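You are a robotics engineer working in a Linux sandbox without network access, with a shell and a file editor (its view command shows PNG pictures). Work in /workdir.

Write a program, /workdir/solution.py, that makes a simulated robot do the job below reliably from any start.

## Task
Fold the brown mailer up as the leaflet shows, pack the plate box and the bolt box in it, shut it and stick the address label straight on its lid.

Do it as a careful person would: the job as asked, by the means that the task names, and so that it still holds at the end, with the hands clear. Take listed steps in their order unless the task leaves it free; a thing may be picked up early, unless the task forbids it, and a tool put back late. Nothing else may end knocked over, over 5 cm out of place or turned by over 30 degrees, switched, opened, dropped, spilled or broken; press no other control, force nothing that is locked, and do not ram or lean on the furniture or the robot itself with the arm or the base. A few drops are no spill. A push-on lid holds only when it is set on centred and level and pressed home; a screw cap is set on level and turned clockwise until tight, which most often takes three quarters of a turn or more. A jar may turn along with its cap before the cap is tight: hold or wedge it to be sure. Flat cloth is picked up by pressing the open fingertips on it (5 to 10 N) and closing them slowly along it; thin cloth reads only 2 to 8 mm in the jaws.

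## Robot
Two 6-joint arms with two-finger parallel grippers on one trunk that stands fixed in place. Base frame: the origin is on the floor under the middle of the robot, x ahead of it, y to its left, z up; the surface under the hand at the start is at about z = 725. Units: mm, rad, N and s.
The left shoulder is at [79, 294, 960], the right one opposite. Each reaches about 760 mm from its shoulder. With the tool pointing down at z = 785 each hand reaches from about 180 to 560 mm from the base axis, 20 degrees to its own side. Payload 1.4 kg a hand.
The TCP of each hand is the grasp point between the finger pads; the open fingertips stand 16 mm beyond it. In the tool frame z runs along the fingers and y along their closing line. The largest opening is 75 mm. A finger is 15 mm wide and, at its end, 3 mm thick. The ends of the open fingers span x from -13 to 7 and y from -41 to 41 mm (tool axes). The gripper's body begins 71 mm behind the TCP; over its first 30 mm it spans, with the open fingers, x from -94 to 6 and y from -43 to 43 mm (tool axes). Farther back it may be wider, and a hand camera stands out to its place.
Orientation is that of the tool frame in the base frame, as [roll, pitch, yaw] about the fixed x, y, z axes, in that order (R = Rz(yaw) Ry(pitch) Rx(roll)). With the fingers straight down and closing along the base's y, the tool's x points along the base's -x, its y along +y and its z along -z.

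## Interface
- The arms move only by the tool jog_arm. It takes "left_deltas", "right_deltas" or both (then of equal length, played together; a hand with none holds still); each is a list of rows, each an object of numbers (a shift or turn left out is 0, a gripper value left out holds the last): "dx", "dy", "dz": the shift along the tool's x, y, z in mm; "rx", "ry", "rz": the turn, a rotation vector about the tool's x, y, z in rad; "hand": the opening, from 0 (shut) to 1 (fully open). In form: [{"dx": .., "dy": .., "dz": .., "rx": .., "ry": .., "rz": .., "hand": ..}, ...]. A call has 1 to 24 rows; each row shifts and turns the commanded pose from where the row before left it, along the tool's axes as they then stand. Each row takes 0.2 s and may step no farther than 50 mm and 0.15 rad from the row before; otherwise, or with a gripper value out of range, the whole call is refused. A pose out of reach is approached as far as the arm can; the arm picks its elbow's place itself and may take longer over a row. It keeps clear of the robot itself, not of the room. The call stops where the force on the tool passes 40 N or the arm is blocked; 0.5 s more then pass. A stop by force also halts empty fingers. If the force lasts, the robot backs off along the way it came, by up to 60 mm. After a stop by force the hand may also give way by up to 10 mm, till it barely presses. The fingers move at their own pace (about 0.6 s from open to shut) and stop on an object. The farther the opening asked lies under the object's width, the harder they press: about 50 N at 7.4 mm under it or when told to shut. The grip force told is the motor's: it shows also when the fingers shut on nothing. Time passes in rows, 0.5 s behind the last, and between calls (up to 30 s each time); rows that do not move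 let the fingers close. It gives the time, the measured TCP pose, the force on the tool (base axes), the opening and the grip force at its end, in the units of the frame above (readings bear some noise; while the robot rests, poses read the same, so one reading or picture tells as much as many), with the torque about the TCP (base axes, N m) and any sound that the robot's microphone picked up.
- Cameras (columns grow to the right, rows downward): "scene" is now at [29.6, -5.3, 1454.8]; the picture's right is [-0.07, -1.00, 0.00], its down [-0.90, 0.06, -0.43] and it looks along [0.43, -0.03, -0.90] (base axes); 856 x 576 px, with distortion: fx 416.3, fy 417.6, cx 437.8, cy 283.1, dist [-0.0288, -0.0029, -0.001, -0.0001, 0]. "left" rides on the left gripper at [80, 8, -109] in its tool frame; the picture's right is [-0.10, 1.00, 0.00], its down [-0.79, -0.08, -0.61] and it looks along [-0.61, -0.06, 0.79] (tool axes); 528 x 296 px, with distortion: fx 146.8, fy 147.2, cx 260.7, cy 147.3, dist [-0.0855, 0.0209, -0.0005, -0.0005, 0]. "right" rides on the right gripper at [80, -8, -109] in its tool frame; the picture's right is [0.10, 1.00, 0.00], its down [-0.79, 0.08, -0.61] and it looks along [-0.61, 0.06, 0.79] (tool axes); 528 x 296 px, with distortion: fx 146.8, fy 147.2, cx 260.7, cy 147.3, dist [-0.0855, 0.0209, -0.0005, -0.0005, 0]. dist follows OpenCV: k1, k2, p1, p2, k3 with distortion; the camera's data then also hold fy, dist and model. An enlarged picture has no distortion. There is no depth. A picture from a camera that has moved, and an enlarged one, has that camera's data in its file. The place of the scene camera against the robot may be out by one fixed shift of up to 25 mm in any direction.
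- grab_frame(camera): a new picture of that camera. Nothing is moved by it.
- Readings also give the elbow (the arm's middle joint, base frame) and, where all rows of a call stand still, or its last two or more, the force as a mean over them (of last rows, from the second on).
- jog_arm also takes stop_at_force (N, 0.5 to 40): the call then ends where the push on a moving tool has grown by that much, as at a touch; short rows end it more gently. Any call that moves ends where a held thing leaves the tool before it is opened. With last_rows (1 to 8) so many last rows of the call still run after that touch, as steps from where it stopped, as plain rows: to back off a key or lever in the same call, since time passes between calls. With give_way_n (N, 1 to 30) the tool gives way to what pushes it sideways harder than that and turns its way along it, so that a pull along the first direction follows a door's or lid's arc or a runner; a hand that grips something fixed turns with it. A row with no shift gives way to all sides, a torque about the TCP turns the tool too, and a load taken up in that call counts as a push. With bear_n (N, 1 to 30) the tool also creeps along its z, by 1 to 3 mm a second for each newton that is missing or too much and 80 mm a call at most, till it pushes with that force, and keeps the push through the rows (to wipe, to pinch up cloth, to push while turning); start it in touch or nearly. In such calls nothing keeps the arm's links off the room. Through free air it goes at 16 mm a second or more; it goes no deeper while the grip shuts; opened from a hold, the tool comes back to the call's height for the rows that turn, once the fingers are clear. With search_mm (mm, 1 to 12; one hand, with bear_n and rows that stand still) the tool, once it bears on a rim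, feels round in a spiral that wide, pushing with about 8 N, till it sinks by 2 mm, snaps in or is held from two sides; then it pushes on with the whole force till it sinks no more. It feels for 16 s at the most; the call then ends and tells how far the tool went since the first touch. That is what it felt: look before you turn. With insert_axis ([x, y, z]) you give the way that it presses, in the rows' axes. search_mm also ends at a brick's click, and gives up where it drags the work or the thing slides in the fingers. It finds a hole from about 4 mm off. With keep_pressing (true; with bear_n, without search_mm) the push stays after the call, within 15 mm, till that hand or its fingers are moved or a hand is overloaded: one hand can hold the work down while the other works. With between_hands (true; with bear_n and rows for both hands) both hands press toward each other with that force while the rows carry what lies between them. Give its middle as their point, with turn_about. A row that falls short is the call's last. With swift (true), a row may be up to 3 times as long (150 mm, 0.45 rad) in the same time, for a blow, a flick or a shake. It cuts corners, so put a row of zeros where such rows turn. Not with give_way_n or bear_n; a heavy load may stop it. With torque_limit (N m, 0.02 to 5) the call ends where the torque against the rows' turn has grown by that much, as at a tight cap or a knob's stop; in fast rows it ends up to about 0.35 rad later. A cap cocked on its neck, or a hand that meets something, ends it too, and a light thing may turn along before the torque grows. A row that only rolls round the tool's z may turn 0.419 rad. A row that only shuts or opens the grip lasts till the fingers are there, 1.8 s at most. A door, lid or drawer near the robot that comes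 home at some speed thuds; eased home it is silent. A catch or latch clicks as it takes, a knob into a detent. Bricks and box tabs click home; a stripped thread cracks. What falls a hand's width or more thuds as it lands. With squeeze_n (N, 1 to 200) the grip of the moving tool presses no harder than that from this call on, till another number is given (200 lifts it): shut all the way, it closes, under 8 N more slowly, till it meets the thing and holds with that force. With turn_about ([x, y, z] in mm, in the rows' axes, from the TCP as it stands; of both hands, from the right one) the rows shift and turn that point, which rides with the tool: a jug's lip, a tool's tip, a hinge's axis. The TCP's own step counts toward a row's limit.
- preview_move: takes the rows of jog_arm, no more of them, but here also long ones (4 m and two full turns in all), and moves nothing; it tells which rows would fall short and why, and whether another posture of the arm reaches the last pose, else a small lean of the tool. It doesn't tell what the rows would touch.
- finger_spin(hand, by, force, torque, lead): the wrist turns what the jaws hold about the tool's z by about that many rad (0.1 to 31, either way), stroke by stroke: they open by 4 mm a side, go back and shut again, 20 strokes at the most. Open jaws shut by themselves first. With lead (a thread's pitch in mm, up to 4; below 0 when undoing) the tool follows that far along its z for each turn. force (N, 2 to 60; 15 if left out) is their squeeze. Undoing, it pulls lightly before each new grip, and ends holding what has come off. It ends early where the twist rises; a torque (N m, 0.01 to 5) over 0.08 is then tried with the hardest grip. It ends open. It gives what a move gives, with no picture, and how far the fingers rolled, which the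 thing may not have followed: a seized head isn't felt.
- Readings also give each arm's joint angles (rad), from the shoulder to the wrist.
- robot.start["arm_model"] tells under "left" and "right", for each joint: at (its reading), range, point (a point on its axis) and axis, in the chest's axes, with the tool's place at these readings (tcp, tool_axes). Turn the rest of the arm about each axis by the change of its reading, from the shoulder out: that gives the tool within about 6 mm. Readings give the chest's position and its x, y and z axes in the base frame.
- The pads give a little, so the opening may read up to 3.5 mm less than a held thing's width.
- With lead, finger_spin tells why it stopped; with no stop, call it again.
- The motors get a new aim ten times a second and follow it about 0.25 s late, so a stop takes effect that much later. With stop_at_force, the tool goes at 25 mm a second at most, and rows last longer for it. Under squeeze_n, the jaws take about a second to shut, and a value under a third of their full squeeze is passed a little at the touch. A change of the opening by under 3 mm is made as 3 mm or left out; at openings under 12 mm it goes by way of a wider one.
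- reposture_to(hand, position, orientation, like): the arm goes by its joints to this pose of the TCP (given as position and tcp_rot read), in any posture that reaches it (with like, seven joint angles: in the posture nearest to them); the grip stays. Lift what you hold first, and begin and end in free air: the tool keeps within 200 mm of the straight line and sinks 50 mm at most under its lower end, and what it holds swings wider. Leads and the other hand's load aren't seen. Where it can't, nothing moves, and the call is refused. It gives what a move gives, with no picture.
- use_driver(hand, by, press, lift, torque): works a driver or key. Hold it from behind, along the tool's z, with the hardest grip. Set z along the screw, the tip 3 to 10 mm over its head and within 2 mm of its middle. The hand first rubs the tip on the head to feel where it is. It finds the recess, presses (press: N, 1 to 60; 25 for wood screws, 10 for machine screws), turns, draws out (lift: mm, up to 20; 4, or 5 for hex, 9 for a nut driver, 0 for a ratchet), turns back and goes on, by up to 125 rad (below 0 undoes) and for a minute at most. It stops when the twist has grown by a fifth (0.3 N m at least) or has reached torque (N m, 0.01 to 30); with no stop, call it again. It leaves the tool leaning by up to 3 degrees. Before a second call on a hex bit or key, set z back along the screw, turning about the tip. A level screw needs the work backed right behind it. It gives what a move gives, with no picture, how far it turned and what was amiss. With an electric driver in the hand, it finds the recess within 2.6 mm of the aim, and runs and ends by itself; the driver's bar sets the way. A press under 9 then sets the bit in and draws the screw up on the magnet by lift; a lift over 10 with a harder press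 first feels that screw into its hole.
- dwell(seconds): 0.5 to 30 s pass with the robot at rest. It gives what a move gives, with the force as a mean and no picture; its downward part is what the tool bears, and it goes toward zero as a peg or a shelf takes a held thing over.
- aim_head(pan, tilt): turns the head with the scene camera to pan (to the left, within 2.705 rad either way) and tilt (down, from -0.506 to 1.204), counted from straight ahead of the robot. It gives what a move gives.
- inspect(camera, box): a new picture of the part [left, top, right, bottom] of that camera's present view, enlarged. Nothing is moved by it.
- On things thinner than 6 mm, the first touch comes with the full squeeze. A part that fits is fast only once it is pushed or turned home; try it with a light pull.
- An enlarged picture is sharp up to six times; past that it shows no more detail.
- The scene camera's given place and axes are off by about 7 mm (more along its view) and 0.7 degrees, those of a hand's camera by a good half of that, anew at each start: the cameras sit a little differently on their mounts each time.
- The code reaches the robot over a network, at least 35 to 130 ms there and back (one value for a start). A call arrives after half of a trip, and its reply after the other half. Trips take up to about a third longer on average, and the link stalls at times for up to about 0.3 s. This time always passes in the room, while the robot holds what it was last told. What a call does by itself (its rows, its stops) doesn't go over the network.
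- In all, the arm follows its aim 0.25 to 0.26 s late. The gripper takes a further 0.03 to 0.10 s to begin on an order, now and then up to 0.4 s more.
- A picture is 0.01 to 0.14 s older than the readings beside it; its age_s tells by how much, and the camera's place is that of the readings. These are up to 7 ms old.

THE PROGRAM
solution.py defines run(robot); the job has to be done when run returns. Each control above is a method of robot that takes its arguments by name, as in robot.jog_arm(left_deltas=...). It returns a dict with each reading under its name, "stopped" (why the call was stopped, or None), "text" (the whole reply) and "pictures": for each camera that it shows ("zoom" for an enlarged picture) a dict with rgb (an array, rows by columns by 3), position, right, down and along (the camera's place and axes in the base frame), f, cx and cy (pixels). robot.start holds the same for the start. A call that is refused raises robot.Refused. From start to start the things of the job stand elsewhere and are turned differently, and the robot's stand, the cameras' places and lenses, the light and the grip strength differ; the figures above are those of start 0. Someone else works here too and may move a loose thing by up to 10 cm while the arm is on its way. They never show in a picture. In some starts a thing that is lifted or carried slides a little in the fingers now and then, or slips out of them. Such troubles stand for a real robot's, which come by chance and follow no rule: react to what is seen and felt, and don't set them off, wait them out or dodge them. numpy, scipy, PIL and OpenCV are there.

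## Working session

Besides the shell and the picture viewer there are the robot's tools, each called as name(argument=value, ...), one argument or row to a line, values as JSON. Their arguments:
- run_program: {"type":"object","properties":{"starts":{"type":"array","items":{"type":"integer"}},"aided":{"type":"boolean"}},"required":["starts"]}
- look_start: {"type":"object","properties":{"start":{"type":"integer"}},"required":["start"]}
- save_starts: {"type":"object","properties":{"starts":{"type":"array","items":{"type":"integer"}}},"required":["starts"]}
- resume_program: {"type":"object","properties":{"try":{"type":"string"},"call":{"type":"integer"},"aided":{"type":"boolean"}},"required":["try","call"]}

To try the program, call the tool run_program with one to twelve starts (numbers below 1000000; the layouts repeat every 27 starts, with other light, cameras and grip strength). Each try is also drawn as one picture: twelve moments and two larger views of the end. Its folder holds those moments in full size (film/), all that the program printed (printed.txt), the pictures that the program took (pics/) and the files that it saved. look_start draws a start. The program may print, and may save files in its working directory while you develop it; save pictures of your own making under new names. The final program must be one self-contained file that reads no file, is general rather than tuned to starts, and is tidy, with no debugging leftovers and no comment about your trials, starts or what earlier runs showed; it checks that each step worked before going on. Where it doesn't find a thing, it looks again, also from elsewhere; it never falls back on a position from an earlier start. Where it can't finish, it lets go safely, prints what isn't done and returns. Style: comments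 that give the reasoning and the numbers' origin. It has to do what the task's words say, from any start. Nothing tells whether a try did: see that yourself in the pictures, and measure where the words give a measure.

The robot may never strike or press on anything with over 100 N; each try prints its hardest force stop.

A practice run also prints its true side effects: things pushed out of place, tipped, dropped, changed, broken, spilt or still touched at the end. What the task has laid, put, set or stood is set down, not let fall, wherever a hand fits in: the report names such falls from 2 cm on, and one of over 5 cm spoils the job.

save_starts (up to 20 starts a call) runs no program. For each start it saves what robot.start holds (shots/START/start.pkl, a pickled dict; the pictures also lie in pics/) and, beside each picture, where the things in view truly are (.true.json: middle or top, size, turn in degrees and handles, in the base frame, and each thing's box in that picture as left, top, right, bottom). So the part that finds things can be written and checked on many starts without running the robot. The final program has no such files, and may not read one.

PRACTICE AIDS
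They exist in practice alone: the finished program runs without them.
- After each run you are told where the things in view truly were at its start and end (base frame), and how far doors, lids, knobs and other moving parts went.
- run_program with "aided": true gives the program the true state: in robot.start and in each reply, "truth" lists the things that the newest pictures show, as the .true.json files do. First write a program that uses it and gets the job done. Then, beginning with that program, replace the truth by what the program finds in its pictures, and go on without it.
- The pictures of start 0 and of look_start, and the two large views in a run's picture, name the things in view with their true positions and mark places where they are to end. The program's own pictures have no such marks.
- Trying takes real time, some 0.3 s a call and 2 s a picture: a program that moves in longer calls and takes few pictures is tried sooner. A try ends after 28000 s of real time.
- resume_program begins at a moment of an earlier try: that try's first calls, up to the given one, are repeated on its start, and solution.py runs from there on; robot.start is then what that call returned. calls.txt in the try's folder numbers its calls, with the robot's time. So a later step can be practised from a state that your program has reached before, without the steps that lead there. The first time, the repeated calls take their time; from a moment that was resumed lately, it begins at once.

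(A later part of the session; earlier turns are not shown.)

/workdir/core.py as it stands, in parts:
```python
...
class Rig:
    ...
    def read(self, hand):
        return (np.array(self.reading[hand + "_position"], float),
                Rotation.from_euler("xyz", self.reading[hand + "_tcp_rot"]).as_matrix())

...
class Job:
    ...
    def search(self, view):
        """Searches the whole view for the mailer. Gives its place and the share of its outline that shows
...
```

run_program(
  starts=[0,3,5,7,10,14,17,19],
  aided=true,
)

```text
start 0: the program ran to its end; ended at 701 s after 344 calls; force stops 1, the hardest at 40 N; side effects: none; picture: runs/107_start0/film.png
truly, at the start (base frame, mm): brown mailer middle [401.0, -50.0, 726.0], turned -55.0 degrees; plate box middle [487.0, 348.0, 735.0], turned 123.0 degrees; brown mailer inside top [404.0, -48.0, 728.0], turned -55.0 degrees; bolt box middle [306.0, 234.0, 734.0], turned -149.0 degrees; address label middle [451.0, -441.0, 800.0], turned -102.0 degrees; brown mailer right front ear middle [403.0, -211.0, 726.0], turned to -0.0 degrees (shut 90.0, open 0.0); brown mailer left back ear middle [399.0, 111.0, 726.0], turned to 0.0 degrees (shut 90.0, open 0.0); brown mailer left lid wing middle [483.0, 156.0, 726.0], turned to 0.0 degrees (shut 90.0, open 0.0); brown mailer right outer wall middle [482.0, -164.0, 726.0], turned to 0.0 degrees (shut 90.0, open 0.0); brown mailer front wall middle [326.0, -104.0, 726.0], turned to 0.0 degrees (shut 90.0, open 0.0); brown mailer right wall top middle [502.0, -193.0, 726.0], turned to 0.0 degrees (shut 90.0, open 0.0); brown mailer left inner wall middle [280.0, 121.0, 726.0], turned to 0.0 degrees (shut 90.0, open 0.0);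 brown mailer left wall top middle [300.0, 93.0, 726.0], turned to 0.0 degrees (shut 90.0, open 0.0); brown mailer left outer wall middle [320.0, 64.0, 726.0], turned to 0.0 degrees (shut 90.0, open 0.0); brown mailer right inner wall middle [522.0, -220.0, 726.0], turned to 0.0 degrees (shut 90.0, open 0.0); brown mailer right back ear middle [553.0, -105.0, 726.0], turned to 0.0 degrees (shut 90.0, open 0.0)
truly, at the end (base frame, mm): brown mailer middle [372.0, 23.0, 727.0], turned -108.0 degrees; plate box middle [487.0, 348.0, 735.0], turned 123.0 degrees; brown mailer inside top [376.0, 22.0, 728.0], turned -108.0 degrees; bolt box middle [306.0, 234.0, 734.0], turned -149.0 degrees; address label middle [451.0, -441.0, 800.0], turned -102.0 degrees; label feeder middle [496.0, -451.0, 762.0], turned -102.0 degrees; brown mailer left front ear middle [346.0, 170.0, 756.0], turned to 0.0 degrees (shut 90.0, open 0.0); brown mailer left inner wall middle [436.0, 221.0, 736.0], turned to 17.1 degrees (shut 90.0, open 0.0); brown mailer right inner wall middle [309.0, -175.0, 736.0], turned to 16.9 degrees (shut 90.0, open 0.0); brown mailer left wall top middle [426.0, 189.0, 727.0], turned to 0.1 degrees (shut 90.0, open 0.0); brown mailer right wall top middle [319.0, -144.0, 727.0], turned to 0.3 degrees (shut 90.0, open 0.0); brown mailer left outer wall middle [415.0, 156.0, 727.0], turned to 0.0 degrees (shut 90.0, open 0.0); brown mailer right outer wall middle [329.0, -110.0, 727.0], turned to 0.0 degrees (shut 90.0, open 0.0); brown mailer right back ear middle [419.0, -131.0, 727.0], turned to 0.1 degrees (shut 90.0, open 0.0); brown mailer right front ear middle [263.0, -81.0, 755.0], turned to -5.7 degrees (shut 90.0, open 0.0); brown mailer front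 wall middle [305.0, 44.0, 757.0], turned to 74.1 degrees (shut 90.0, open 0.0)
truly, parts that move: brown mailer right front ear turns from 90 (shut) to 0 (open) degrees: -0 at the start, -5.8 to -0 on the way, -5.7 at the end; brown mailer left back ear turns from 90 (shut) to 0 (open) degrees: 0 at the start, 0 to 0.2 on the way, 0.2 at the end; brown mailer left lid wing turns from 90 (shut) to 0 (open) degrees: 0 at the start, 0 to 1.1 on the way, 0 at the end; brown mailer right outer wall turns from 90 (shut) to 0 (open) degrees: 0 at the start, -0.1 to 0.1 on the way, 0 at the end; brown mailer front wall turns from 90 (shut) to 0 (open) degrees: 0 at the start, 0 to 129.4 on the way, 74.1 at the end; brown mailer right wall top turns from 90 (shut) to 0 (open) degrees: 0 at the start, -0.1 to 12.9 on the way, 0.3 at the end; brown mailer left inner wall turns from 90 (shut) to 0 (open) degrees: 0 at the start, -0.8 to 44.7 on the way, 17.1 at the end; brown mailer left wall top turns from 90 (shut) to 0 (open) degrees: 0 at the start, 0 to 12.5 on the way, 0.1 at the end

start 3: the program ran to its end; ended at 1029 s after 502 calls; force stops 2, the hardest at 44 N; side effects: none; picture: runs/107_start3/film.png
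truly, at the start (base frame, mm): brown mailer middle [317.0, -15.0, 726.0], turned 141.0 degrees; plate box middle [342.0, 360.0, 735.0], turned -168.0 degrees; brown mailer inside top [314.0, -18.0, 728.0], turned 141.0 degrees; bolt box middle [545.0, 196.0, 734.0], turned 18.0 degrees; address label middle [314.0, -396.0, 800.0], turned -114.0 degrees; brown mailer left back ear middle [362.0, -169.0, 726.0], turned to 0.0 degrees (shut 90.0, open 0.0); brown mailer back wall middle [258.0, -87.0, 726.0], turned to -0.0 degrees (shut 90.0, open 0.0); brown mailer right front ear middle [272.0, 140.0, 726.0], turned to -0.0 degrees (shut 90.0, open 0.0); brown mailer left lid wing middle [293.0, -234.0, 726.0], turned to 0.0 degrees (shut 90.0, open 0.0); brown mailer lid middle [200.0, -158.0, 726.0], turned to -0.0 degrees (shut 90.0, open 0.0); brown mailer front wall middle [375.0, 57.0, 726.0], turned to 0.0 degrees (shut 90.0, open 0.0); brown mailer left outer wall middle [425.0, -103.0, 726.0], turned to 0.0 degrees (shut 90.0, open 0.0); brown mailer right outer wall middle [208.0, 74.0, 726.0], turned to 0.0 degrees (shut 90.0, open 0.0); brown mailer left wall top middle [453.0, -125.0, 726.0], turned to 0.0 degrees (shut 90.0, open 0.0); brown mailer right wall top middle [181.0, 96.0, 726.0], turned to 0.0 degrees (shut 90.0, open 0.0); brown mailer right inner wall middle [155.0, 117.0, 726.0], turned to 0.0 degrees (shut 90.0, open 0.0)
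truly, at the end (base frame, mm): brown mailer middle [321.0, -2.0, 726.0], turned -94.0 degrees; plate box middle [342.0, 360.0, 735.0], turned -168.0 degrees; brown mailer inside top [325.0, -2.0, 728.0], turned -94.0 degrees; bolt box middle [544.0, 222.0, 734.0], turned 21.0 degrees; address label middle [314.0, -396.0, 800.0], turned -114.0 degrees; label feeder middle [356.0, -414.0, 762.0], turned -114.0 degrees; brown mailer right inner wall middle [305.0, -209.0, 735.0], turned to 16.3 degrees (shut 90.0, open 0.0); brown mailer left inner wall middle [336.0, 205.0, 736.0], turned to 18.5 degrees (shut 90.0, open 0.0); brown mailer right wall top middle [307.0, -177.0, 727.0], turned to 0.0 degrees (shut 90.0, open 0.0); brown mailer left wall top middle [334.0, 172.0, 727.0], turned to 0.1 degrees (shut 90.0, open 0.0); brown mailer left front ear middle [260.0, 135.0, 755.0], turned to -1.2 degrees (shut 90.0, open 0.0); brown mailer right front ear middle [240.0, -129.0, 755.0], turned to -1.5 degrees (shut 90.0, open 0.0); brown mailer right outer wall middle [310.0, -142.0, 727.0], turned to 0.0 degrees (shut 90.0, open 0.0); brown mailer left outer wall middle [331.0, 137.0, 727.0], turned to 0.0 degrees (shut 90.0, open 0.0); brown mailer right back ear middle [402.0, -141.0, 727.0], turned to 0.1 degrees (shut 90.0, open 0.0); brown mailer left back ear middle [422.0, 123.0, 727.0], turned to 0.2 degrees (shut 90.0, open 0.0)
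truly, parts that move: brown mailer left back ear turns from 90 (shut) to 0 (open) degrees: 0 at the start, 0 to 0.2 on the way, 0.2 at the end; brown mailer back wall turns from 90 (shut) to 0 (open) degrees: -0 at the start, -0 to 0.2 on the way, 0 at the end; brown mailer right front ear turns from 90 (shut) to 0 (open) degrees: -0 at the start, -2.6 to -0 on the way, -1.5 at the end; brown mailer left lid wing turns from 90 (shut) to 0 (open) degrees: 0 at the start, -0.1 to 50.3 on the way, 8.8 at the end; brown mailer lid turns from 90 (shut) to 0 (open) degrees: -0 at the start, -0.3 to -0 on the way, -0 at the end; brown mailer front wall turns from 90 (shut) to 0 (open) degrees: 0 at the start, 0 to 135.7 on the way, 73.4 at the end; brown mailer left outer wall turns from 90 (shut) to 0 (open) degrees: 0 at the start, -0.1 to 0.8 on the way, 0 at the end; brown mailer right outer wall turns from 90 (shut) to 0 (open) degrees: 0 at the start, 0 to 0.6 on the way, 0 at the end

start 5: the program ran to its end; ended at 1582 s after 775 calls; force stops 0; side effects: none; picture: runs/107_start5/film.png
truly, at the start (base frame, mm): brown mailer middle [386.0, 91.0, 726.0], turned -126.0 degrees; plate box middle [368.0, 436.0, 735.0], turned -27.0 degrees; brown mailer inside top [389.0, 88.0, 728.0], turned -126.0 degrees; bolt box middle [517.0, 490.0, 734.0], turned 1.0 degrees; address label middle [319.0, -256.0, 800.0], turned -105.0 degrees; label feeder middle [363.0, -268.0, 762.0], turned -105.0 degrees; brown mailer left front ear middle [390.0, 252.0, 726.0], turned to -0.0 degrees (shut 90.0, open 0.0); brown mailer front wall middle [311.0, 145.0, 726.0], turned to 0.0 degrees (shut 90.0, open 0.0); brown mailer left outer wall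 middle [469.0, 204.0, 726.0], turned to 0.0 degrees (shut 90.0, open 0.0); brown mailer left wall top middle [489.0, 232.0, 726.0], turned to 0.0 degrees (shut 90.0, open 0.0); brown mailer left inner wall middle [509.0, 260.0, 726.0], turned to 0.0 degrees (shut 90.0, open 0.0); brown mailer right lid wing middle [465.0, -116.0, 726.0], turned to 0.0 degrees (shut 90.0, open 0.0); brown mailer right front ear middle [234.0, 38.0, 726.0], turned to -0.0 degrees (shut 90.0, open 0.0); brown mailer left back ear middle [538.0, 144.0, 726.0], turned to 0.0 degrees (shut 90.0, open 0.0); brown mailer right back ear middle [382.0, -70.0, 726.0], turned to 0.0 degrees (shut 90.0, open 0.0); brown mailer right inner wall middle [263.0, -78.0, 726.0], turned to 0.0 degrees (shut 90.0, open 0.0)
truly, at the end (base frame, mm): brown mailer middle [435.0, 73.0, 726.0], turned -72.0 degrees; plate box middle [467.0, 94.0, 738.0], turned 108.0 degrees; bolt box middle [425.0, 53.0, 737.0], turned -72.0 degrees; address label middle [437.0, 69.0, 789.0], turned -72.0 degrees; label feeder middle [364.0, -268.0, 762.0], turned -105.0 degrees; brown mailer left wall top middle [403.0, 173.0, 790.0], turned to 82.9 degrees (shut 90.0, open 0.0); brown mailer left outer wall middle [402.0, 176.0, 758.0], turned to 89.6 degrees (shut 90.0, open 0.0); brown mailer left front ear middle [370.0, 162.0, 757.0], turned to 89.5 degrees (shut 90.0, open 0.0); brown mailer left inner wall middle [404.0, 169.0, 759.0], turned to 96.4 degrees (shut 90.0, open 0.0); brown mailer left lid wing middle [405.0, 166.0, 764.0], turned to 89.1 degrees (shut 90.0, open 0.0); brown mailer lid middle [436.0, 73.0, 787.0], turned to 91.1 degrees (shut 90.0, open 0.0); brown mailer front wall middle [377.0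, 54.0, 758.0], turned to 89.3 degrees (shut 90.0, open 0.0); brown mailer tuck flap middle [380.0, 55.0, 757.0], turned to 88.5 degrees (shut 90.0, open 0.0); brown mailer back wall middle [493.0, 92.0, 758.0], turned to 91.1 degrees (shut 90.0, open 0.0); brown mailer right front ear middle [436.0, -37.0, 757.0], turned to 89.5 degrees (shut 90.0, open 0.0); brown mailer right wall top middle [468.0, -27.0, 789.0], turned to 91.1 degrees (shut 90.0, open 0.0)
truly, parts that move: brown mailer left front ear turns from 90 (shut) to 0 (open) degrees: -0 at the start, -0.8 to 152.4 on the way, 89.5 at the end; brown mailer front wall turns from 90 (shut) to 0 (open) degrees: 0 at the start, 0 to 134.4 on the way, 89.3 at the end; brown mailer left outer wall turns from 90 (shut) to 0 (open) degrees: 0 at the start, -0.1 to 91.1 on the way, 89.6 at the end; brown mailer left wall top turns from 90 (shut) to 0 (open) degrees: 0 at the start, 0 to 83.6 on the way, 82.9 at the end; brown mailer left inner wall turns from 90 (shut) to 0 (open) degrees: 0 at the start, -0.5 to 125.1 on the way, 96.4 at the end; brown mailer right lid wing turns from 90 (shut) to 0 (open) degrees: 0 at the start, -8.2 to 143.6 on the way, 89 at the end; brown mailer right front ear turns from 90 (shut) to 0 (open) degrees: -0 at the start, -7.4 to 159.4 on the way, 89.5 at the end; brown mailer left back ear turns from 90 (shut) to 0 (open) degrees: 0 at the start, -4.8 to 157.3 on the way, 89.6 at the end

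start 7: the program ran to its end; ended at 1529 s after 707 calls; force stops 0; side effects: none; picture: runs/107_start7/film.png
truly, at the start (base frame, mm): brown mailer middle [437.0, 90.0, 726.0], turned -67.0 degrees; plate box middle [495.0, 412.0, 735.0], turned -18.0 degrees; brown mailer inside top [440.0, 91.0, 728.0], turned -67.0 degrees; bolt box middle [454.0, 582.0, 734.0], turned -170.0 degrees; address label middle [572.0, -272.0, 800.0], turned -60.0 degrees; brown mailer front wall middle [351.0, 53.0, 726.0], turned to 0.0 degrees (shut 90.0, open 0.0); brown mailer left inner wall middle [355.0, 282.0, 726.0], turned to 0.0 degrees (shut 90.0, open 0.0); brown mailer right front ear middle [404.0, -68.0, 726.0], turned to -0.0 degrees (shut 90.0, open 0.0); brown mailer left wall top middle [368.0, 251.0, 726.0], turned to 0.0 degrees (shut 90.0, open 0.0); brown mailer left back ear middle [469.0, 248.0, 726.0], turned to 0.0 degrees (shut 90.0, open 0.0); brown mailer left outer wall middle [382.0, 218.0, 726.0], turned to 0.0 degrees (shut 90.0, open 0.0); brown mailer right outer wall middle [492.0, -39.0, 726.0], turned to 0.0 degrees (shut 90.0, open 0.0); brown mailer left front ear middle [300.0, 175.0, 726.0], turned to -0.0 degrees (shut 90.0, open 0.0); brown mailer right wall top middle [505.0, -71.0, 726.0], turned to 0.0 degrees (shut 90.0, open 0.0); brown mailer left lid wing middle [560.0, 273.0, 726.0], turned to 0.0 degrees (shut 90.0, open 0.0); brown mailer right inner wall middle [519.0, -103.0, 726.0], turned to 0.0 degrees (shut 90.0, open 0.0)
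truly, at the end (base frame, mm): brown mailer middle [495.0, 37.0, 726.0], turned -70.0 degrees; plate box middle [523.0, 66.0, 738.0], turned -70.0 degrees; bolt box middle [484.0, 16.0, 737.0], turned 109.0 degrees; address label middle [497.0, 32.0, 789.0], turned -71.0 degrees; brown mailer left wall top middle [460.0, 136.0, 790.0], turned to 82.9 degrees (shut 90.0, open 0.0); brown mailer left outer wall middle [459.0, 139.0, 758.0], turned to 89.6 degrees (shut 90.0, open 0.0); brown mailer left front ear middle [427.0, 124.0, 757.0], turned to 89.5 degrees (shut 90.0, open 0.0); brown mailer left inner wall middle [461.0, 132.0, 759.0], turned to 96.4 degrees (shut 90.0, open 0.0); brown mailer left lid wing middle [463.0, 129.0, 764.0], turned to 89.1 degrees (shut 90.0, open 0.0); label feeder middle [611.0, -249.0, 762.0], turned -60.0 degrees; brown mailer right front ear middle [498.0, -74.0, 757.0], turned to 89.5 degrees (shut 90.0, open 0.0); brown mailer lid middle [495.0, 37.0, 787.0], turned to 91.0 degrees (shut 90.0, open 0.0); brown mailer right wall top middle [530.0, -62.0, 789.0], turned to 90.7 degrees (shut 90.0, open 0.0); brown mailer front wall middle [437.0, 16.0, 758.0], turned to 89.2 degrees (shut 90.0, open 0.0); brown mailer tuck flap middle [439.0, 17.0, 757.0], turned to 88.6 degrees (shut 90.0, open 0.0)
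truly, parts that move: brown mailer front wall turns from 90 (shut) to 0 (open) degrees: 0 at the start, 0 to 134.3 on the way, 89.2 at the end; brown mailer left inner wall turns from 90 (shut) to 0 (open) degrees: 0 at the start, 0 to 124.7 on the way, 96.4 at the end; brown mailer right front ear turns from 90 (shut) to 0 (open) degrees: -0 at the start, -0.7 to 160.4 on the way, 89.5 at the end; brown mailer left wall top turns from 90 (shut) to 0 (open) degrees: 0 at the start, 0 to 84 on the way, 82.9 at the end; brown mailer left back ear turns from 90 (shut) to 0 (open) degrees: 0 at the start, -3.6 to 159.4 on the way, 89.6 at the end; brown mailer left outer wall turns from 90 (shut) to 0 (open) degrees: 0 at the start, -0.1 to 91.2 on the way, 89.6 at the end; brown mailer right outer wall turns from 90 (shut) to 0 (open) degrees: 0 at the start, -0.1 to 90.5 on the way, 89.6 at the end; brown mailer left front ear turns from 90 (shut) to 0 (open) degrees: -0 at the start, -0.7 to 160.6 on the way, 89.5 at the end

start 10: the program ran to its end; ended at 1501 s after 722 calls; force stops 0; side effects: none; picture: runs/107_start10/film.png
truly, at the start (base frame, mm): brown mailer middle [394.0, 21.0, 726.0], turned -90.0 degrees; plate box middle [336.0, 366.0, 735.0], turned -179.0 degrees; brown mailer inside top [398.0, 21.0, 728.0], turned -90.0 degrees; bolt box middle [536.0, 351.0, 734.0], turned 176.0 degrees; address label middle [570.0, -256.0, 800.0], turned -124.0 degrees; brown mailer left inner wall middle [394.0, 230.0, 726.0], turned to 0.0 degrees (shut 90.0, open 0.0); brown mailer left wall top middle [394.0, 196.0, 726.0], turned to 0.0 degrees (shut 90.0, open 0.0); brown mailer left outer wall middle [394.0, 161.0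, 726.0], turned to 0.0 degrees (shut 90.0, open 0.0); brown mailer right front ear middle [302.0, -111.0, 726.0], turned to -0.0 degrees (shut 90.0, open 0.0); brown mailer front wall middle [301.0, 21.0, 726.0], turned to 0.0 degrees (shut 90.0, open 0.0); brown mailer left front ear middle [302.0, 153.0, 726.0], turned to -0.0 degrees (shut 90.0, open 0.0); brown mailer left back ear middle [486.0, 153.0, 726.0], turned to 0.0 degrees (shut 90.0, open 0.0); brown mailer right outer wall middle [394.0, -119.0, 726.0], turned to 0.0 degrees (shut 90.0, open 0.0); brown mailer right wall top middle [393.0, -154.0, 726.0], turned to 0.0 degrees (shut 90.0, open 0.0); brown mailer right inner wall middle [393.0, -188.0, 726.0], turned to 0.0 degrees (shut 90.0, open 0.0); brown mailer right back ear middle [485.0, -112.0, 726.0], turned to 0.0 degrees (shut 90.0, open 0.0)
truly, at the end (base frame, mm): brown mailer middle [250.0, -252.0, 63.0], turned -132.0 degrees; plate box middle [266.0, -292.0, 23.0], turned 48.0 degrees; brown mailer inside top [251.0, -253.0, 59.0], turned -132.0 degrees; bolt box middle [283.0, -342.0, 12.0], turned 52.0 degrees; address label middle [570.0, -256.0, 800.0], turned -124.0 degrees; label feeder middle [608.0, -281.0, 762.0], turned -124.0 degrees
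truly, parts that move: brown mailer left inner wall turns from 90 (shut) to 0 (open) degrees: 0 at the start, -0.6 to 125.9 on the way, 71.6 at the end; brown mailer left wall top turns from 90 (shut) to 0 (open) degrees: 0 at the start, 0 to 74.2 on the way, 39.4 at the end; brown mailer left outer wall turns from 90 (shut) to 0 (open) degrees: 0 at the start, -0.9 to 91.3 on the way, 51.2 at the end; brown mailer right front ear turns from 90 (shut) to 0 (open) degrees: -0 at the start, -0.8 to 155.1 on the way, 89.5 at the end; brown mailer front wall turns from 90 (shut) to 0 (open) degrees: 0 at the start, 0 to 134.3 on the way, 87.9 at the end; brown mailer left front ear turns from 90 (shut) to 0 (open) degrees: -0 at the start, -0.8 to 154.3 on the way, 90 at the end; brown mailer left back ear turns from 90 (shut) to 0 (open) degrees: 0 at the start, -4.3 to 159.9 on the way, 93.3 at the end; brown mailer right outer wall turns from 90 (shut) to 0 (open) degrees: 0 at the start, -0.1 to 90.6 on the way, 89.5 at the end

start 14: the program ran to its end; ended at 1532 s after 787 calls; force stops 0; side effects: none; picture: runs/107_start14/film.png
truly, at the start (base frame, mm): brown mailer middle [375.0, 160.0, 726.0], turned -98.0 degrees; plate box middle [307.0, 452.0, 735.0], turned 3.0 degrees; brown mailer inside top [379.0, 160.0, 728.0], turned -98.0 degrees; bolt box middle [545.0, 425.0, 734.0], turned 74.0 degrees; address label middle [398.0, -221.0, 800.0], turned -76.0 degrees; brown mailer right front ear middle [264.0, 43.0, 726.0], turned to -0.0 degrees (shut 90.0, open 0.0); brown mailer right wall top middle [349.0, -13.0, 726.0], turned to 0.0 degrees (shut 90.0, open 0.0); brown mailer right outer wall middle [354.0, 22.0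, 726.0], turned to 0.0 degrees (shut 90.0, open 0.0); brown mailer right inner wall middle [344.0, -46.0, 726.0], turned to 0.0 degrees (shut 90.0, open 0.0); brown mailer left front ear middle [303.0, 305.0, 726.0], turned to -0.0 degrees (shut 90.0, open 0.0); brown mailer front wall middle [283.0, 174.0, 726.0], turned to 0.0 degrees (shut 90.0, open 0.0); brown mailer right back ear middle [446.0, 16.0, 726.0], turned to 0.0 degrees (shut 90.0, open 0.0); brown mailer left outer wall middle [395.0, 299.0, 726.0], turned to 0.0 degrees (shut 90.0, open 0.0); brown mailer left wall top middle [400.0, 333.0, 726.0], turned to 0.0 degrees (shut 90.0, open 0.0); brown mailer left inner wall middle [406.0, 367.0, 726.0], turned to 0.0 degrees (shut 90.0, open 0.0); brown mailer back wall middle [467.0, 147.0, 726.0], turned to -0.0 degrees (shut 90.0, open 0.0)
truly, at the end (base frame, mm): brown mailer middle [360.0, 27.0, 727.0], turned -102.0 degrees; plate box middle [307.0, 452.0, 735.0], turned 3.0 degrees; brown mailer inside top [364.0, 27.0, 728.0], turned -102.0 degrees; bolt box middle [545.0, 425.0, 734.0], turned 74.0 degrees; address label middle [398.0, -224.0, 800.0], turned -76.0 degrees; brown mailer left inner wall middle [404.0, 231.0, 735.0], turned to 16.1 degrees (shut 90.0, open 0.0); label feeder middle [442.0, -213.0, 762.0], turned -76.0 degrees; brown mailer left front ear middle [318.0, 172.0, 755.0], turned to 0.0 degrees (shut 90.0, open 0.0); brown mailer right inner wall middle [316.0, -177.0, 732.0], turned to 11.0 degrees (shut 90.0, open 0.0); brown mailer left wall top middle [397.0, 198.0, 727.0], turned to 0.0 degrees (shut 90.0, open 0.0); brown mailer right wall top middle [323.0, -144.0, 727.0], turned to -1.6 degrees (shut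 90.0, open 0.0); brown mailer left outer wall middle [390.0, 164.0, 727.0], turned to 0.0 degrees (shut 90.0, open 0.0); brown mailer right outer wall middle [331.0, -109.0, 727.0], turned to 0.2 degrees (shut 90.0, open 0.0); brown mailer right front ear middle [262.0, -87.0, 755.0], turned to -1.2 degrees (shut 90.0, open 0.0); brown mailer right back ear middle [422.0, -121.0, 727.0], turned to -0.0 degrees (shut 90.0, open 0.0); brown mailer left back ear middle [478.0, 137.0, 727.0], turned to 0.3 degrees (shut 90.0, open 0.0)
truly, parts that move: brown mailer right front ear turns from 90 (shut) to 0 (open) degrees: -0 at the start, -1.6 to -0 on the way, -1.2 at the end; brown mailer right wall top turns from 90 (shut) to 0 (open) degrees: 0 at the start, -4.9 to 12.4 on the way, -1.6 at the end; brown mailer right outer wall turns from 90 (shut) to 0 (open) degrees: 0 at the start, -0.1 to 0.3 on the way, 0.2 at the end; brown mailer right inner wall turns from 90 (shut) to 0 (open) degrees: 0 at the start, -0.4 to 45 on the way, 11 at the end; brown mailer left front ear turns from 90 (shut) to 0 (open) degrees: -0 at the start, -0 to -0 on the way, 0 at the end; brown mailer front wall turns from 90 (shut) to 0 (open) degrees: 0 at the start, 0 to 131.8 on the way, 70.7 at the end; brown mailer right back ear turns from 90 (shut) to 0 (open) degrees: 0 at the start, -0.1 to 0.1 on the way, -0 at the end; brown mailer left outer wall turns from 90 (shut) to 0 (open) degrees: 0 at the start, -0.1 to 0 on the way, 0 at the end

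start 17: the program ran to its end; ended at 1031 s after 502 calls; force stops 1, the hardest at 40 N; side effects: kit box left back ear is still touched; kit box left front ear is still touched; picture: runs/107_start17/film.png
truly, at the start (base frame, mm): brown mailer middle [379.0, 53.0, 726.0], turned -71.0 degrees; plate box middle [469.0, 461.0, 735.0], turned -67.0 degrees; brown mailer inside top [382.0, 54.0, 728.0], turned -71.0 degrees; bolt box middle [589.0, 329.0, 734.0], turned -70.0 degrees; address label middle [538.0, -384.0, 800.0], turned -126.0 degrees; brown mailer front wall middle [291.0, 23.0, 726.0], turned to 0.0 degrees (shut 90.0, open 0.0); brown mailer right front ear middle [335.0, -102.0, 726.0], turned to -0.0 degrees (shut 90.0, open 0.0); brown mailer right outer wall middle [424.0, -80.0, 726.0], turned to 0.0 degrees (shut 90.0, open 0.0); brown mailer right wall top middle [435.0, -113.0, 726.0], turned to 0.0 degrees (shut 90.0, open 0.0); brown mailer left front ear middle [249.0, 148.0, 726.0], turned to -0.0 degrees (shut 90.0, open 0.0); brown mailer right inner wall middle [446.0, -145.0, 726.0], turned to 0.0 degrees (shut 90.0, open 0.0); brown mailer back wall middle [467.0, 83.0, 726.0], turned to -0.0 degrees (shut 90.0, open 0.0); brown mailer left outer wall middle [333.0, 185.0, 726.0], turned to 0.0 degrees (shut 90.0, open 0.0); brown mailer right back ear middle [508.0, -43.0, 726.0], turned to 0.0 degrees (shut 90.0, open 0.0); brown mailer left wall top middle [322.0, 218.0, 726.0], turned to 0.0 degrees (shut 90.0, open 0.0); brown mailer left back ear middle [422.0, 208.0, 726.0], turned to 0.0 degrees (shut 90.0, open 0.0)
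truly, at the end (base frame, mm): brown mailer middle [402.0, 18.0, 726.0], turned -90.0 degrees; plate box middle [469.0, 461.0, 735.0], turned -67.0 degrees; brown mailer inside top [406.0, 18.0, 728.0], turned -90.0 degrees; bolt box middle [589.0, 329.0, 734.0], turned -70.0 degrees; address label middle [538.0, -384.0, 800.0], turned -126.0 degrees; brown mailer left back ear middle [453.0, 122.0, 766.0], turned to 93.3 degrees (shut 90.0, open 0.0); brown mailer left outer wall middle [401.0, 156.0, 737.0], turned to 19.4 degrees (shut 90.0, open 0.0); brown mailer left front ear middle [368.0, 123.0, 756.0], turned to 89.2 degrees (shut 90.0, open 0.0); brown mailer left wall top middle [400.0, 189.0, 749.0], turned to 1.5 degrees (shut 90.0, open 0.0); brown mailer left inner wall middle [400.0, 182.0, 779.0], turned to 88.1 degrees (shut 90.0, open 0.0); brown mailer back wall middle [479.0, 19.0, 754.0], turned to 60.8 degrees (shut 90.0, open 0.0); brown mailer front wall middle [342.0, 17.0, 758.0], turned to 92.2 degrees (shut 90.0, open 0.0); brown mailer left lid wing middle [519.0, 139.0, 837.0], turned to 14.7 degrees (shut 90.0, open 0.0); brown mailer right lid wing middle [525.0, -101.0, 835.0], turned to 4.7 degrees (shut 90.0, open 0.0); brown mailer lid middle [525.0, 19.0, 833.0], turned to -1.6 degrees (shut 90.0, open 0.0); brown mailer right back ear middle [455.0, -84.0, 766.0], turned to 94.8 degrees (shut 90.0, open 0.0)
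truly, parts that move: brown mailer front wall turns from 90 (shut) to 0 (open) degrees: 0 at the start, 0 to 134.3 on the way, 92.2 at the end; brown mailer right front ear turns from 90 (shut) to 0 (open) degrees: -0 at the start, -0.7 to 154 on the way, 90 at the end; brown mailer right outer wall turns from 90 (shut) to 0 (open) degrees: 0 at the start, -0.1 to 1 on the way, 0.1 at the end; brown mailer right wall top turns from 90 (shut) to 0 (open) degrees: 0 at the start, -1.1 to 12.7 on the way, -1.1 at the end; brown mailer left front ear turns from 90 (shut) to 0 (open) degrees: -0 at the start, -0.7 to 153.7 on the way, 89.2 at the end; brown mailer right inner wall turns from 90 (shut) to 0 (open) degrees: 0 at the start, -0.6 to 45.3 on the way, 14.4 at the end; brown mailer back wall turns from 90 (shut) to 0 (open) degrees: -0 at the start, -0 to 81.2 on the way, 60.8 at the end; brown mailer left outer wall turns from 90 (shut) to 0 (open) degrees: 0 at the start, -0.1 to 91.5 on the way, 19.4 at the end

start 19: the program ran to its end; ended at 1518 s after 842 calls; force stops 0; side effects: none; picture: runs/107_start19/film.png
truly, at the start (base frame, mm): brown mailer middle [404.0, -72.0, 726.0], turned -84.0 degrees; plate box middle [614.0, 245.0, 735.0], turned 79.0 degrees; brown mailer inside top [408.0, -72.0, 728.0], turned -84.0 degrees; bolt box middle [399.0, 259.0, 734.0], turned 28.0 degrees; address label middle [604.0, -408.0, 800.0], turned -93.0 degrees; brown mailer left inner wall middle [383.0, 136.0, 726.0], turned to 0.0 degrees (shut 90.0, open 0.0); brown mailer left wall top middle [386.0, 102.0, 726.0], turned to 0.0 degrees (shut 90.0, open 0.0); brown mailer left outer wall middle [390.0, 67.0, 726.0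], turned to 0.0 degrees (shut 90.0, open 0.0); brown mailer left front ear middle [299.0, 50.0, 726.0], turned to -0.0 degrees (shut 90.0, open 0.0); brown mailer left back ear middle [482.0, 69.0, 726.0], turned to 0.0 degrees (shut 90.0, open 0.0); brown mailer front wall middle [312.0, -82.0, 726.0], turned to 0.0 degrees (shut 90.0, open 0.0); brown mailer right front ear middle [327.0, -213.0, 726.0], turned to -0.0 degrees (shut 90.0, open 0.0); brown mailer right outer wall middle [419.0, -211.0, 726.0], turned to 0.0 degrees (shut 90.0, open 0.0); brown mailer left lid wing middle [576.0, 67.0, 726.0], turned to 0.0 degrees (shut 90.0, open 0.0); brown mailer right wall top middle [422.0, -246.0, 726.0], turned to 0.0 degrees (shut 90.0, open 0.0); brown mailer back wall middle [497.0, -63.0, 726.0], turned to -0.0 degrees (shut 90.0, open 0.0)
truly, at the end (base frame, mm): brown mailer middle [479.0, 505.0, 726.0], turned 86.0 degrees; plate box middle [443.0, 522.0, 738.0], turned 86.0 degrees; bolt box middle [492.0, 541.0, 737.0], turned 86.0 degrees; address label middle [604.0, -408.0, 800.0], turned -93.0 degrees; brown mailer left lid wing middle [422.0, 404.0, 852.0], turned to 70.9 degrees (shut 90.0, open 0.0); brown mailer tuck flap middle [428.0, 509.0, 918.0], turned to 76.0 degrees (shut 90.0, open 0.0); brown mailer lid middle [408.0, 510.0, 849.0], turned to -2.5 degrees (shut 90.0, open 0.0); brown mailer left inner wall middle [471.0, 388.0, 789.0], turned to 78.7 degrees (shut 90.0, open 0.0); brown mailer left back ear middle [436.0, 404.0, 758.0], turned to 91.8 degrees (shut 90.0, open 0.0); brown mailer left wall top middle [469.0, 358.0, 779.0], turned to 37.0 degrees (shut 90.0, open 0.0); brown mailer back wall middle [416.0, 509.0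, 758.0], turned to 86.6 degrees (shut 90.0, open 0.0); brown mailer left outer wall middle [470.0, 377.0, 751.0], turned to 51.6 degrees (shut 90.0, open 0.0); brown mailer right lid wing middle [437.0, 610.0, 852.0], turned to 77.8 degrees (shut 90.0, open 0.0); brown mailer front wall middle [540.0, 501.0, 758.0], turned to 90.7 degrees (shut 90.0, open 0.0); brown mailer right back ear middle [450.0, 612.0, 758.0], turned to 89.5 degrees (shut 90.0, open 0.0); brown mailer right inner wall middle [486.0, 606.0, 759.0], turned to 91.0 degrees (shut 90.0, open 0.0)
truly, parts that move: brown mailer left inner wall turns from 90 (shut) to 0 (open) degrees: 0 at the start, 0 to 123.2 on the way, 78.7 at the end; brown mailer left wall top turns from 90 (shut) to 0 (open) degrees: 0 at the start, 0 to 61 on the way, 37 at the end; brown mailer left outer wall turns from 90 (shut) to 0 (open) degrees: 0 at the start, -0.1 to 91.7 on the way, 51.6 at the end; brown mailer left front ear turns from 90 (shut) to 0 (open) degrees: -0 at the start, -0.6 to 152.8 on the way, 89.1 at the end; brown mailer left back ear turns from 90 (shut) to 0 (open) degrees: 0 at the start, -4.9 to 157.1 on the way, 91.8 at the end; brown mailer front wall turns from 90 (shut) to 0 (open) degrees: 0 at the start, 0 to 134.2 on the way, 90.7 at the end; brown mailer right front ear turns from 90 (shut) to 0 (open) degrees: -0 at the start, -0.6 to 160.6 on the way, 89.6 at the end; brown mailer right outer wall turns from 90 (shut) to 0 (open) degrees: 0 at the start, -0.1 to 90.9 on the way, 89.6 at the end
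```

```bash
cd /workdir && cat > S <<'E'
#!/usr/bin/env python3
# ./S 107 : short summary of all runs with that number
import sys,glob,re
for d in sorted(glob.glob(f'/workdir/runs/{sys.argv[1]}_*'),key=lambda d:int(d.split('start')[-1])):
    try: L=open(d+'/log.txt').read().split('\n')
    except Exception: print(d,'no log'); continue
    out=[]; step=''
    for l in L:
        l=re.sub(r' +',' ',l.replace('. ',' ').replace('.]',']')).strip()
        if l.startswith('=='):
            step=' '.join(l.split()[1:6])
            if 'RETRY' in l: out.append('R:'+l[3:-6])
        elif 'BLOCKED' in l: out.append(f'B@{step.split(" ")[0]}:'+l.split(': ',1)[-1][:60] if ': ' in l else l)
        elif l.startswith(('CRASH','END')): out.append(l[:150])
        elif l.startswith('SNAP') and ('done' in l or 'crash' in l): out.append(re.sub(r'[LR](be|fe|inner|outer|top)=(8[4-9]|9[0-6]) ','',l)[:260])
        elif re.search('thud|crack|fell',l): out.append(l[:80])
    print(d.split('/')[-1],'|',' ; '.join(out))
E
chmod +x S; ./S 107
```

```text
107_start0 | B@426s:a pose is out of reach ; B@426s:a pose is out of reach ; B@426s:stopped in row 2 (left hand): the force on the tool passed i ; R:508s lid come off the table ; R:572s lid come off the table ; R:636s lid come off the table ; CRASH GiveUp('the lid does not come off the table') run:2603 fold_walls:2355 ensure:2309 ; SNAP 8 701s crash: Linner=17 Rfe=-6 Rinner=17 front=74 | [372.0, 23.0, 727.0] yaw -108 tilt 0 | plate [-345 9 8] 51.0 t0 | bolt [-180 -128 7] -41.0 t0 | addre [417 219 73] 6.0 t0 ; END real 768s cpu 66s sim 701s calls 344
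107_start3 | B@127s:a pose is out of reach ; B@127s:the mailer has been moved ; R:240s left side come off the ; B@240s:the mailer has been moved ; R:257s left side come off the ; B@257s:stopped in row 6 (right hand): the force on the tool passed  ; R:628s front wall come off th ; B@769s:a pose is out of reach ; B@769s:a pose is out of reach ; B@769s:stopped in row 4 (left hand): the force on the tool passed i ; R:851s lid come off the table ; R:911s lid come off the table ; R:970s lid come off the table ; CRASH GiveUp('the lid does not come off the table') run:2603 fold_walls:2355 ensure:2309 ; SNAP 11 1028s crash: Linner=18 Rinner=16 | [321.0, -2.0, 726.0] yaw -94 tilt 0 | plate [-363 -4 9] -74.0 t0 | bolt [-239 207 8] -65.0 t0 | addre [394 21 74] -20.0 t0 ; END real 1123s cpu 93s sim 1028s calls 502
107_start5 | B@1030s:the mailer has been moved ; R:1086s plate box packed ; B@1086s:the box is not between the fingers ; R:1121s plate box packed ; SNAP 27 1580s done: Ltop=83 Lwing=89 back=91 front=89 lid=91 tuck=88 | [435.0, 73.0, 726.0] yaw -72 tilt 0 | plate [-10 37 12] 0.0 t0 | bolt [ 16 -16 11] 0.0 t0 | addre [ 4 1 63] 0.0 t2 ; END real 2044s cpu 159s sim 1580s calls 775
107_start7 | R:221s left side come off the ; SNAP 26 1526s done: Ltop=83 Lwing=89 front=89 lid=91 tuck=89 | [495.0, 37.0, 726.0] yaw -70 tilt 0 | plate [-18 36 12] 0.0 t0 | bolt [ 16 -18 11] -1.0 t0 | addre [ 5 0 63] -1.0 t2 ; END real 1977s cpu 132s sim 1526s calls 707
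107_start10 | R:473s lid come off the table ; R:536s lid come off the table ; B@1016s:the box is not between the fingers ; R:1052s plate box packed ; B@1284s:stopped in row 2 (left hand): the arm was blocked (hand on s ; R:1328s lid shut ; B@1328s:stopped in row 11 (left hand): the arm was blocked (hand on  ; R:1384s lid shut ; B@1384s:stopped in row 11 (left hand): the arm was blocked (hand on  ; R:1435s lid shut ; CRASH GiveUp('the lid is not shut') run:2606 shut:2388 ensure:2309 ; SNAP 40 1496s crash: | [250.0, -252.0, 63.0] yaw -132 tilt 88 | plate [ 19 39 -40] 0.0 t150 | bolt [ 45 85 -51] 4.0 t180 | addre [-211 240 737] 8.0 t0 ; END real 1969s cpu 145s sim 1496s calls 722
107_start14 | B@431s:there is no room ; R:704s back wall stand ; B@704s:there is no room ; R:976s back wall stand ; B@976s:there is no room ; R:1248s back wall stand ; B@1248s:there is no room ; CRASH GiveUp('the back wall does not stand') run:2603 fold_walls:2356 ensure:2309 ; SNAP 9 1529s crash: Linner=16 Rinner=11 Rtop=-2 | [360.0, 27.0, 727.0] yaw -102 tilt 0 | plate [-405 -140 8] -75.0 t0 | bolt [-428 98 7] -4.0 t0 | addre [238 89 73] 26.0 t0 ; END real 1702s cpu 116s sim 1529s calls 787
107_start17 | B@792s:stopped in row 3 (right hand): the force on the tool passed  ; R:840s left side wall locked ; R:1005s back wall has sunk ; R:1021s back wall has sunk ; B@1021s:a pose is out of reach ; B@1021s:a pose is out of reach ; B@1021s:a pose is out of reach ; B@1021s:a pose is out of reach ; CRASH GiveUp('an arm is stuck') run:2604 fold_side:2368 ensure:2317 recover:2285 ; SNAP 17 1031s crash: Louter=19 Lwing=15 Rwing=5 back=61 front=92 lid=-2 | [402.0, 18.0, 726.0] yaw -90 tilt 0 | plate [-443 67 9] 23.0 t0 | bolt [-311 187 8] 20.0 t0 | addre [402 136 74] -36.0 t0 ; END real 1194s cpu 88s sim 1031s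 calls 502
107_start19 | B@969s:the mailer has been moved ; R:1056s plate box packed ; B@1351s:stopped in row 4 (left hand): the arm was blocked; the comma ; B@1390s:the mailer has been moved ; B@1404s:the mailer is out of reach ; B@1404s:the mailer is out of reach ; B@1404s:the mailer is out of reach ; B@1404s:the mailer is out of reach ; B@1404s:the mailer is out of reach ; B@1404s:the mailer is out of reach ; B@1404s:the mailer is out of reach ; B@1404s:there is no room ; R:1404s label on the lid ; B@1404s:the mailer is out of reach ; B@1404s:the mailer is out of reach ; B@1404s:the mailer is out of reach ; B@1404s:the mailer is out of reach ; B@1404s:the mailer is out of reach ; B@1404s:the mailer is out of reach ; B@1404s:the mailer is out of reach ; B@1404s:there is no room ; R:1404s label on the lid ; B@1404s:the mailer is out of reach ; B@1404s:the mailer is out of reach ; B@1404s:the mailer is out of reach ; B@1404s:the mailer is out of reach ; B@1404s:the mailer is out of reach ; B@1404s:the mailer is out of reach ; B@1404s:the mailer is out of reach ; B@1404s:there is no room ; R:1404s label on the lid ; B@1404s:the mailer is out of reach ; B@1404s:the mailer is out of reach ; B@1404s:the mailer is out of reach ; B@1404s:the mailer is out of reach ; B@1404s:the mailer is out of reach ; B@1404s:the mailer is out of reach ; B@1404s:the mailer is out of reach ; B@1404s:there is no room ; R:1404s label on the lid ; B@1404s:the mailer is out of reach ; B@1404s:the mailer is out of reach ; B@1404s:the mailer is out of reach ; B@1404s:the mailer is out of reach ; B@1404s:the mailer is out of reach ; B@1404s:the mailer is out of reach ; B@1404s:the mailer is out of reach ; B@1404s:there is no room ; CRASH GiveUp('the label is not on the lid') run:2607 label:2395 ensure:2309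 ; SNAP 29 1404s crash: Linner=79 Louter=52 Ltop=37 Lwing=71 Rwing=78 back=87 front=91 lid=-2 tuck=76 | [479.0, 505.0, 726.0] yaw 86 tilt 0 | plate [14 37 12] 0.0 t0 | bolt [ 37 -10 11] 0.0 t0 | addre [-902 -188 74] 1.0 t0 ; END real 2128s cpu 241s sim 1404s calls 842
```

```bash
cd /workdir
for s in 0 3; do echo "--- $s"; X='approach|sight|route|look share 0.[89]' W=190 ./L 200 107_start$s | sed -n '/front wall stand/,$p' | head -42; done
```

```text
--- 0
== 338s front wall stand
 arrange from [398 -41.] -85 worth [-80 -16.] to [460 20.] -90 worth 26
 slide 6 of 6 worth 50 20 [-75 147.] [ 5 0 -9.] 25 [149 -41.] [ 0 0 -10.]
 slid miss [2 2 0.] bias [8 5 0.] miss [2 3 0.] bias [5 9 0.]
 true/seen | err [3 1.] -0.5
 arranged [452 8.] -90 worth [22 22.]
 holder right free 29 apart 51 at [59 25 3.] z [ -0 -0 -10.] x [ -0 -10 0.]
 true/seen | err [3 1.] -0.0
== 426s lid come off the table
 arrange from [456 10.] -93 worth [-171.] to [385 20.] -114 worth 26
 slide 5 of 5 worth 50 20 [-75 147.] [ 5 0 -9.] 20 [149 -41.] [ 0 0 -10.]
 BLOCKED arrange: a pose is out of reach
 BLOCKED recover: a pose is out of reach
 look share 0.07 moved [ 21 -20.] 4.9
 true/seen Rfe=-6/-0 | err [ 72 -16.] 19.9
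 search 0.74 [363 9 725.] -109
 true/seen | err [2 1.] -0.4
 arranged [365 7.] -108 worth [22.]
 holder right free 25 apart 16 at [58 0 3.] z [-4 -2 -9.] x [-8 -5 4.]
494s stopped in row 2 (left hand): the force on the tool passed its limit at 40 N (the readings are from after the stop)
 BLOCKED the lid does not come off the table: stopped in row 2 (left hand): the force on the tool passed its limit at 40 N (the readings are from after the stop)
 true/seen | err [2 1.] -0.0
== 508s lid come off the table RETRY
 arranged [371 17.] -108 worth [21.]
 holder right free 25 apart 14 at [58 0 3.] z [-4 -2 -9.] x [-8 -5 4.]
 true/seen | err [2 1.] -0.1
== 572s lid come off the table RETRY
 arranged [372 20.] -108 worth [22.]
 holder right free 25 apart 13 at [58 0 3.] z [-4 -2 -9.] x [-8 -5 4.]
 true/seen | err [2 1.] -0.1
== 636s lid come off the table RETRY
 arranged [373 22.] -108 worth [22.]
 holder right free 25 apart 13 at [58 0 3.] z [-4 -2 -9.] x [-8 -5 4.]
 true/seen front=74/76 | err [2 1.] -0.1
CRASH GiveUp('the lid does not come off the table') run:2603 fold_walls:2355 ensure:2309
SNAP 8 701s crash: Linner=17 Rfe=-6 Rinner=17 front=74 | [372.0, 23.0 -108 | plate [-345 9 8.] 51.0 t0 | bolt [-180 -128 7.] -41.0 t0 | addre [417 219 73.] 6.0 t0
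END real 768s cpu 66s sim 701s calls 344
--- 3
== 684s front wall stand
 arrange from [388 -6.] 278 worth [-128 -14.] to [415 0.] -82 worth 21
 slide 4 of 4 worth 50 22 [-75 147.] [ 3 0 -10.] 25 [149 -41.] [ 0 0 -10.]
 slid miss [4 2 0.] bias [15 5 0.] miss [11 3 0.] bias [25 9 0.]
 true/seen | err [ 2 -2.] 0.1
 arranged [407 -1.] 277 worth [-69 19.]
 holder left free 29 apart 29 at [-31 25 3.] z [ -0 -0 -10.] x [ -0 -10 0.]
 true/seen | err [ 2 -1.] 0.2
== 769s lid come off the table
 arrange from [407 -0.] 277 worth [13.] to [340 0.] -98 worth 26
 slide 5 of 5 worth 50 20 [-75 221.] [ 5 0 -9.] 21 [ 86 -40.] [ 0 0 -10.]
 BLOCKED arrange: a pose is out of reach
 BLOCKED recover: a pose is out of reach
 look share 0.07 moved [3 5.] 1.3
 true/seen | err [92 1.] 13.5
 search 0.80 [316 -6 725.] 265
 true/seen | err [ 1 -2.] 0.4
 arranged [321 -6.] 265 worth [25.]
 holder right free 29 apart 27 at [74 0 3.] z [ -2 -1 -10.] x [-8 -5 2.]
838s stopped in row 4 (left hand): the force on the tool passed its limit at 40 N (the readings are from after the stop)
 BLOCKED the lid does not come off the table: stopped in row 4 (left hand): the force on the tool passed its limit at 40 N (the readings are from after the stop)
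 true/seen | err [ 1 -2.] -0.5
== 851s lid come off the table RETRY
 arranged [322 -4.] 265 worth [24.]
 holder right free 29 apart 27 at [74 0 3.] z [ -2 -1 -10.] x [-8 -5 2.]
 true/seen | err [ 2 -2.] -0.5
== 911s lid come off the table RETRY
 arranged [322 -4.] 266 worth [24.]
 holder right free 29 apart 27 at [74 0 3.] z [ -2 -1 -10.] x [-8 -5 2.]
 true/seen | err [ 1 -2.] -0.5
== 970s lid come off the table RETRY
 arranged [322 -4.] 266 worth [24.]
 holder right free 29 apart 27 at [74 0 3.] z [ -2 -1 -10.] x [-8 -5 2.]
 true/seen | err [ 1 -2.] -0.5
CRASH GiveUp('the lid does not come off the table') run:2603 fold_walls:2355 ensure:2309
SNAP 11 1028s crash: Linner=18 Rinner=16 | [321.0, -2.0 -94 | plate [-363 -4 9.] -74.0 t0 | bolt [-239 207 8.] -65.0 t0 | addre [394 21 74.] -20.0 t0
END real 1123s cpu 93s sim 1028s calls 502
```

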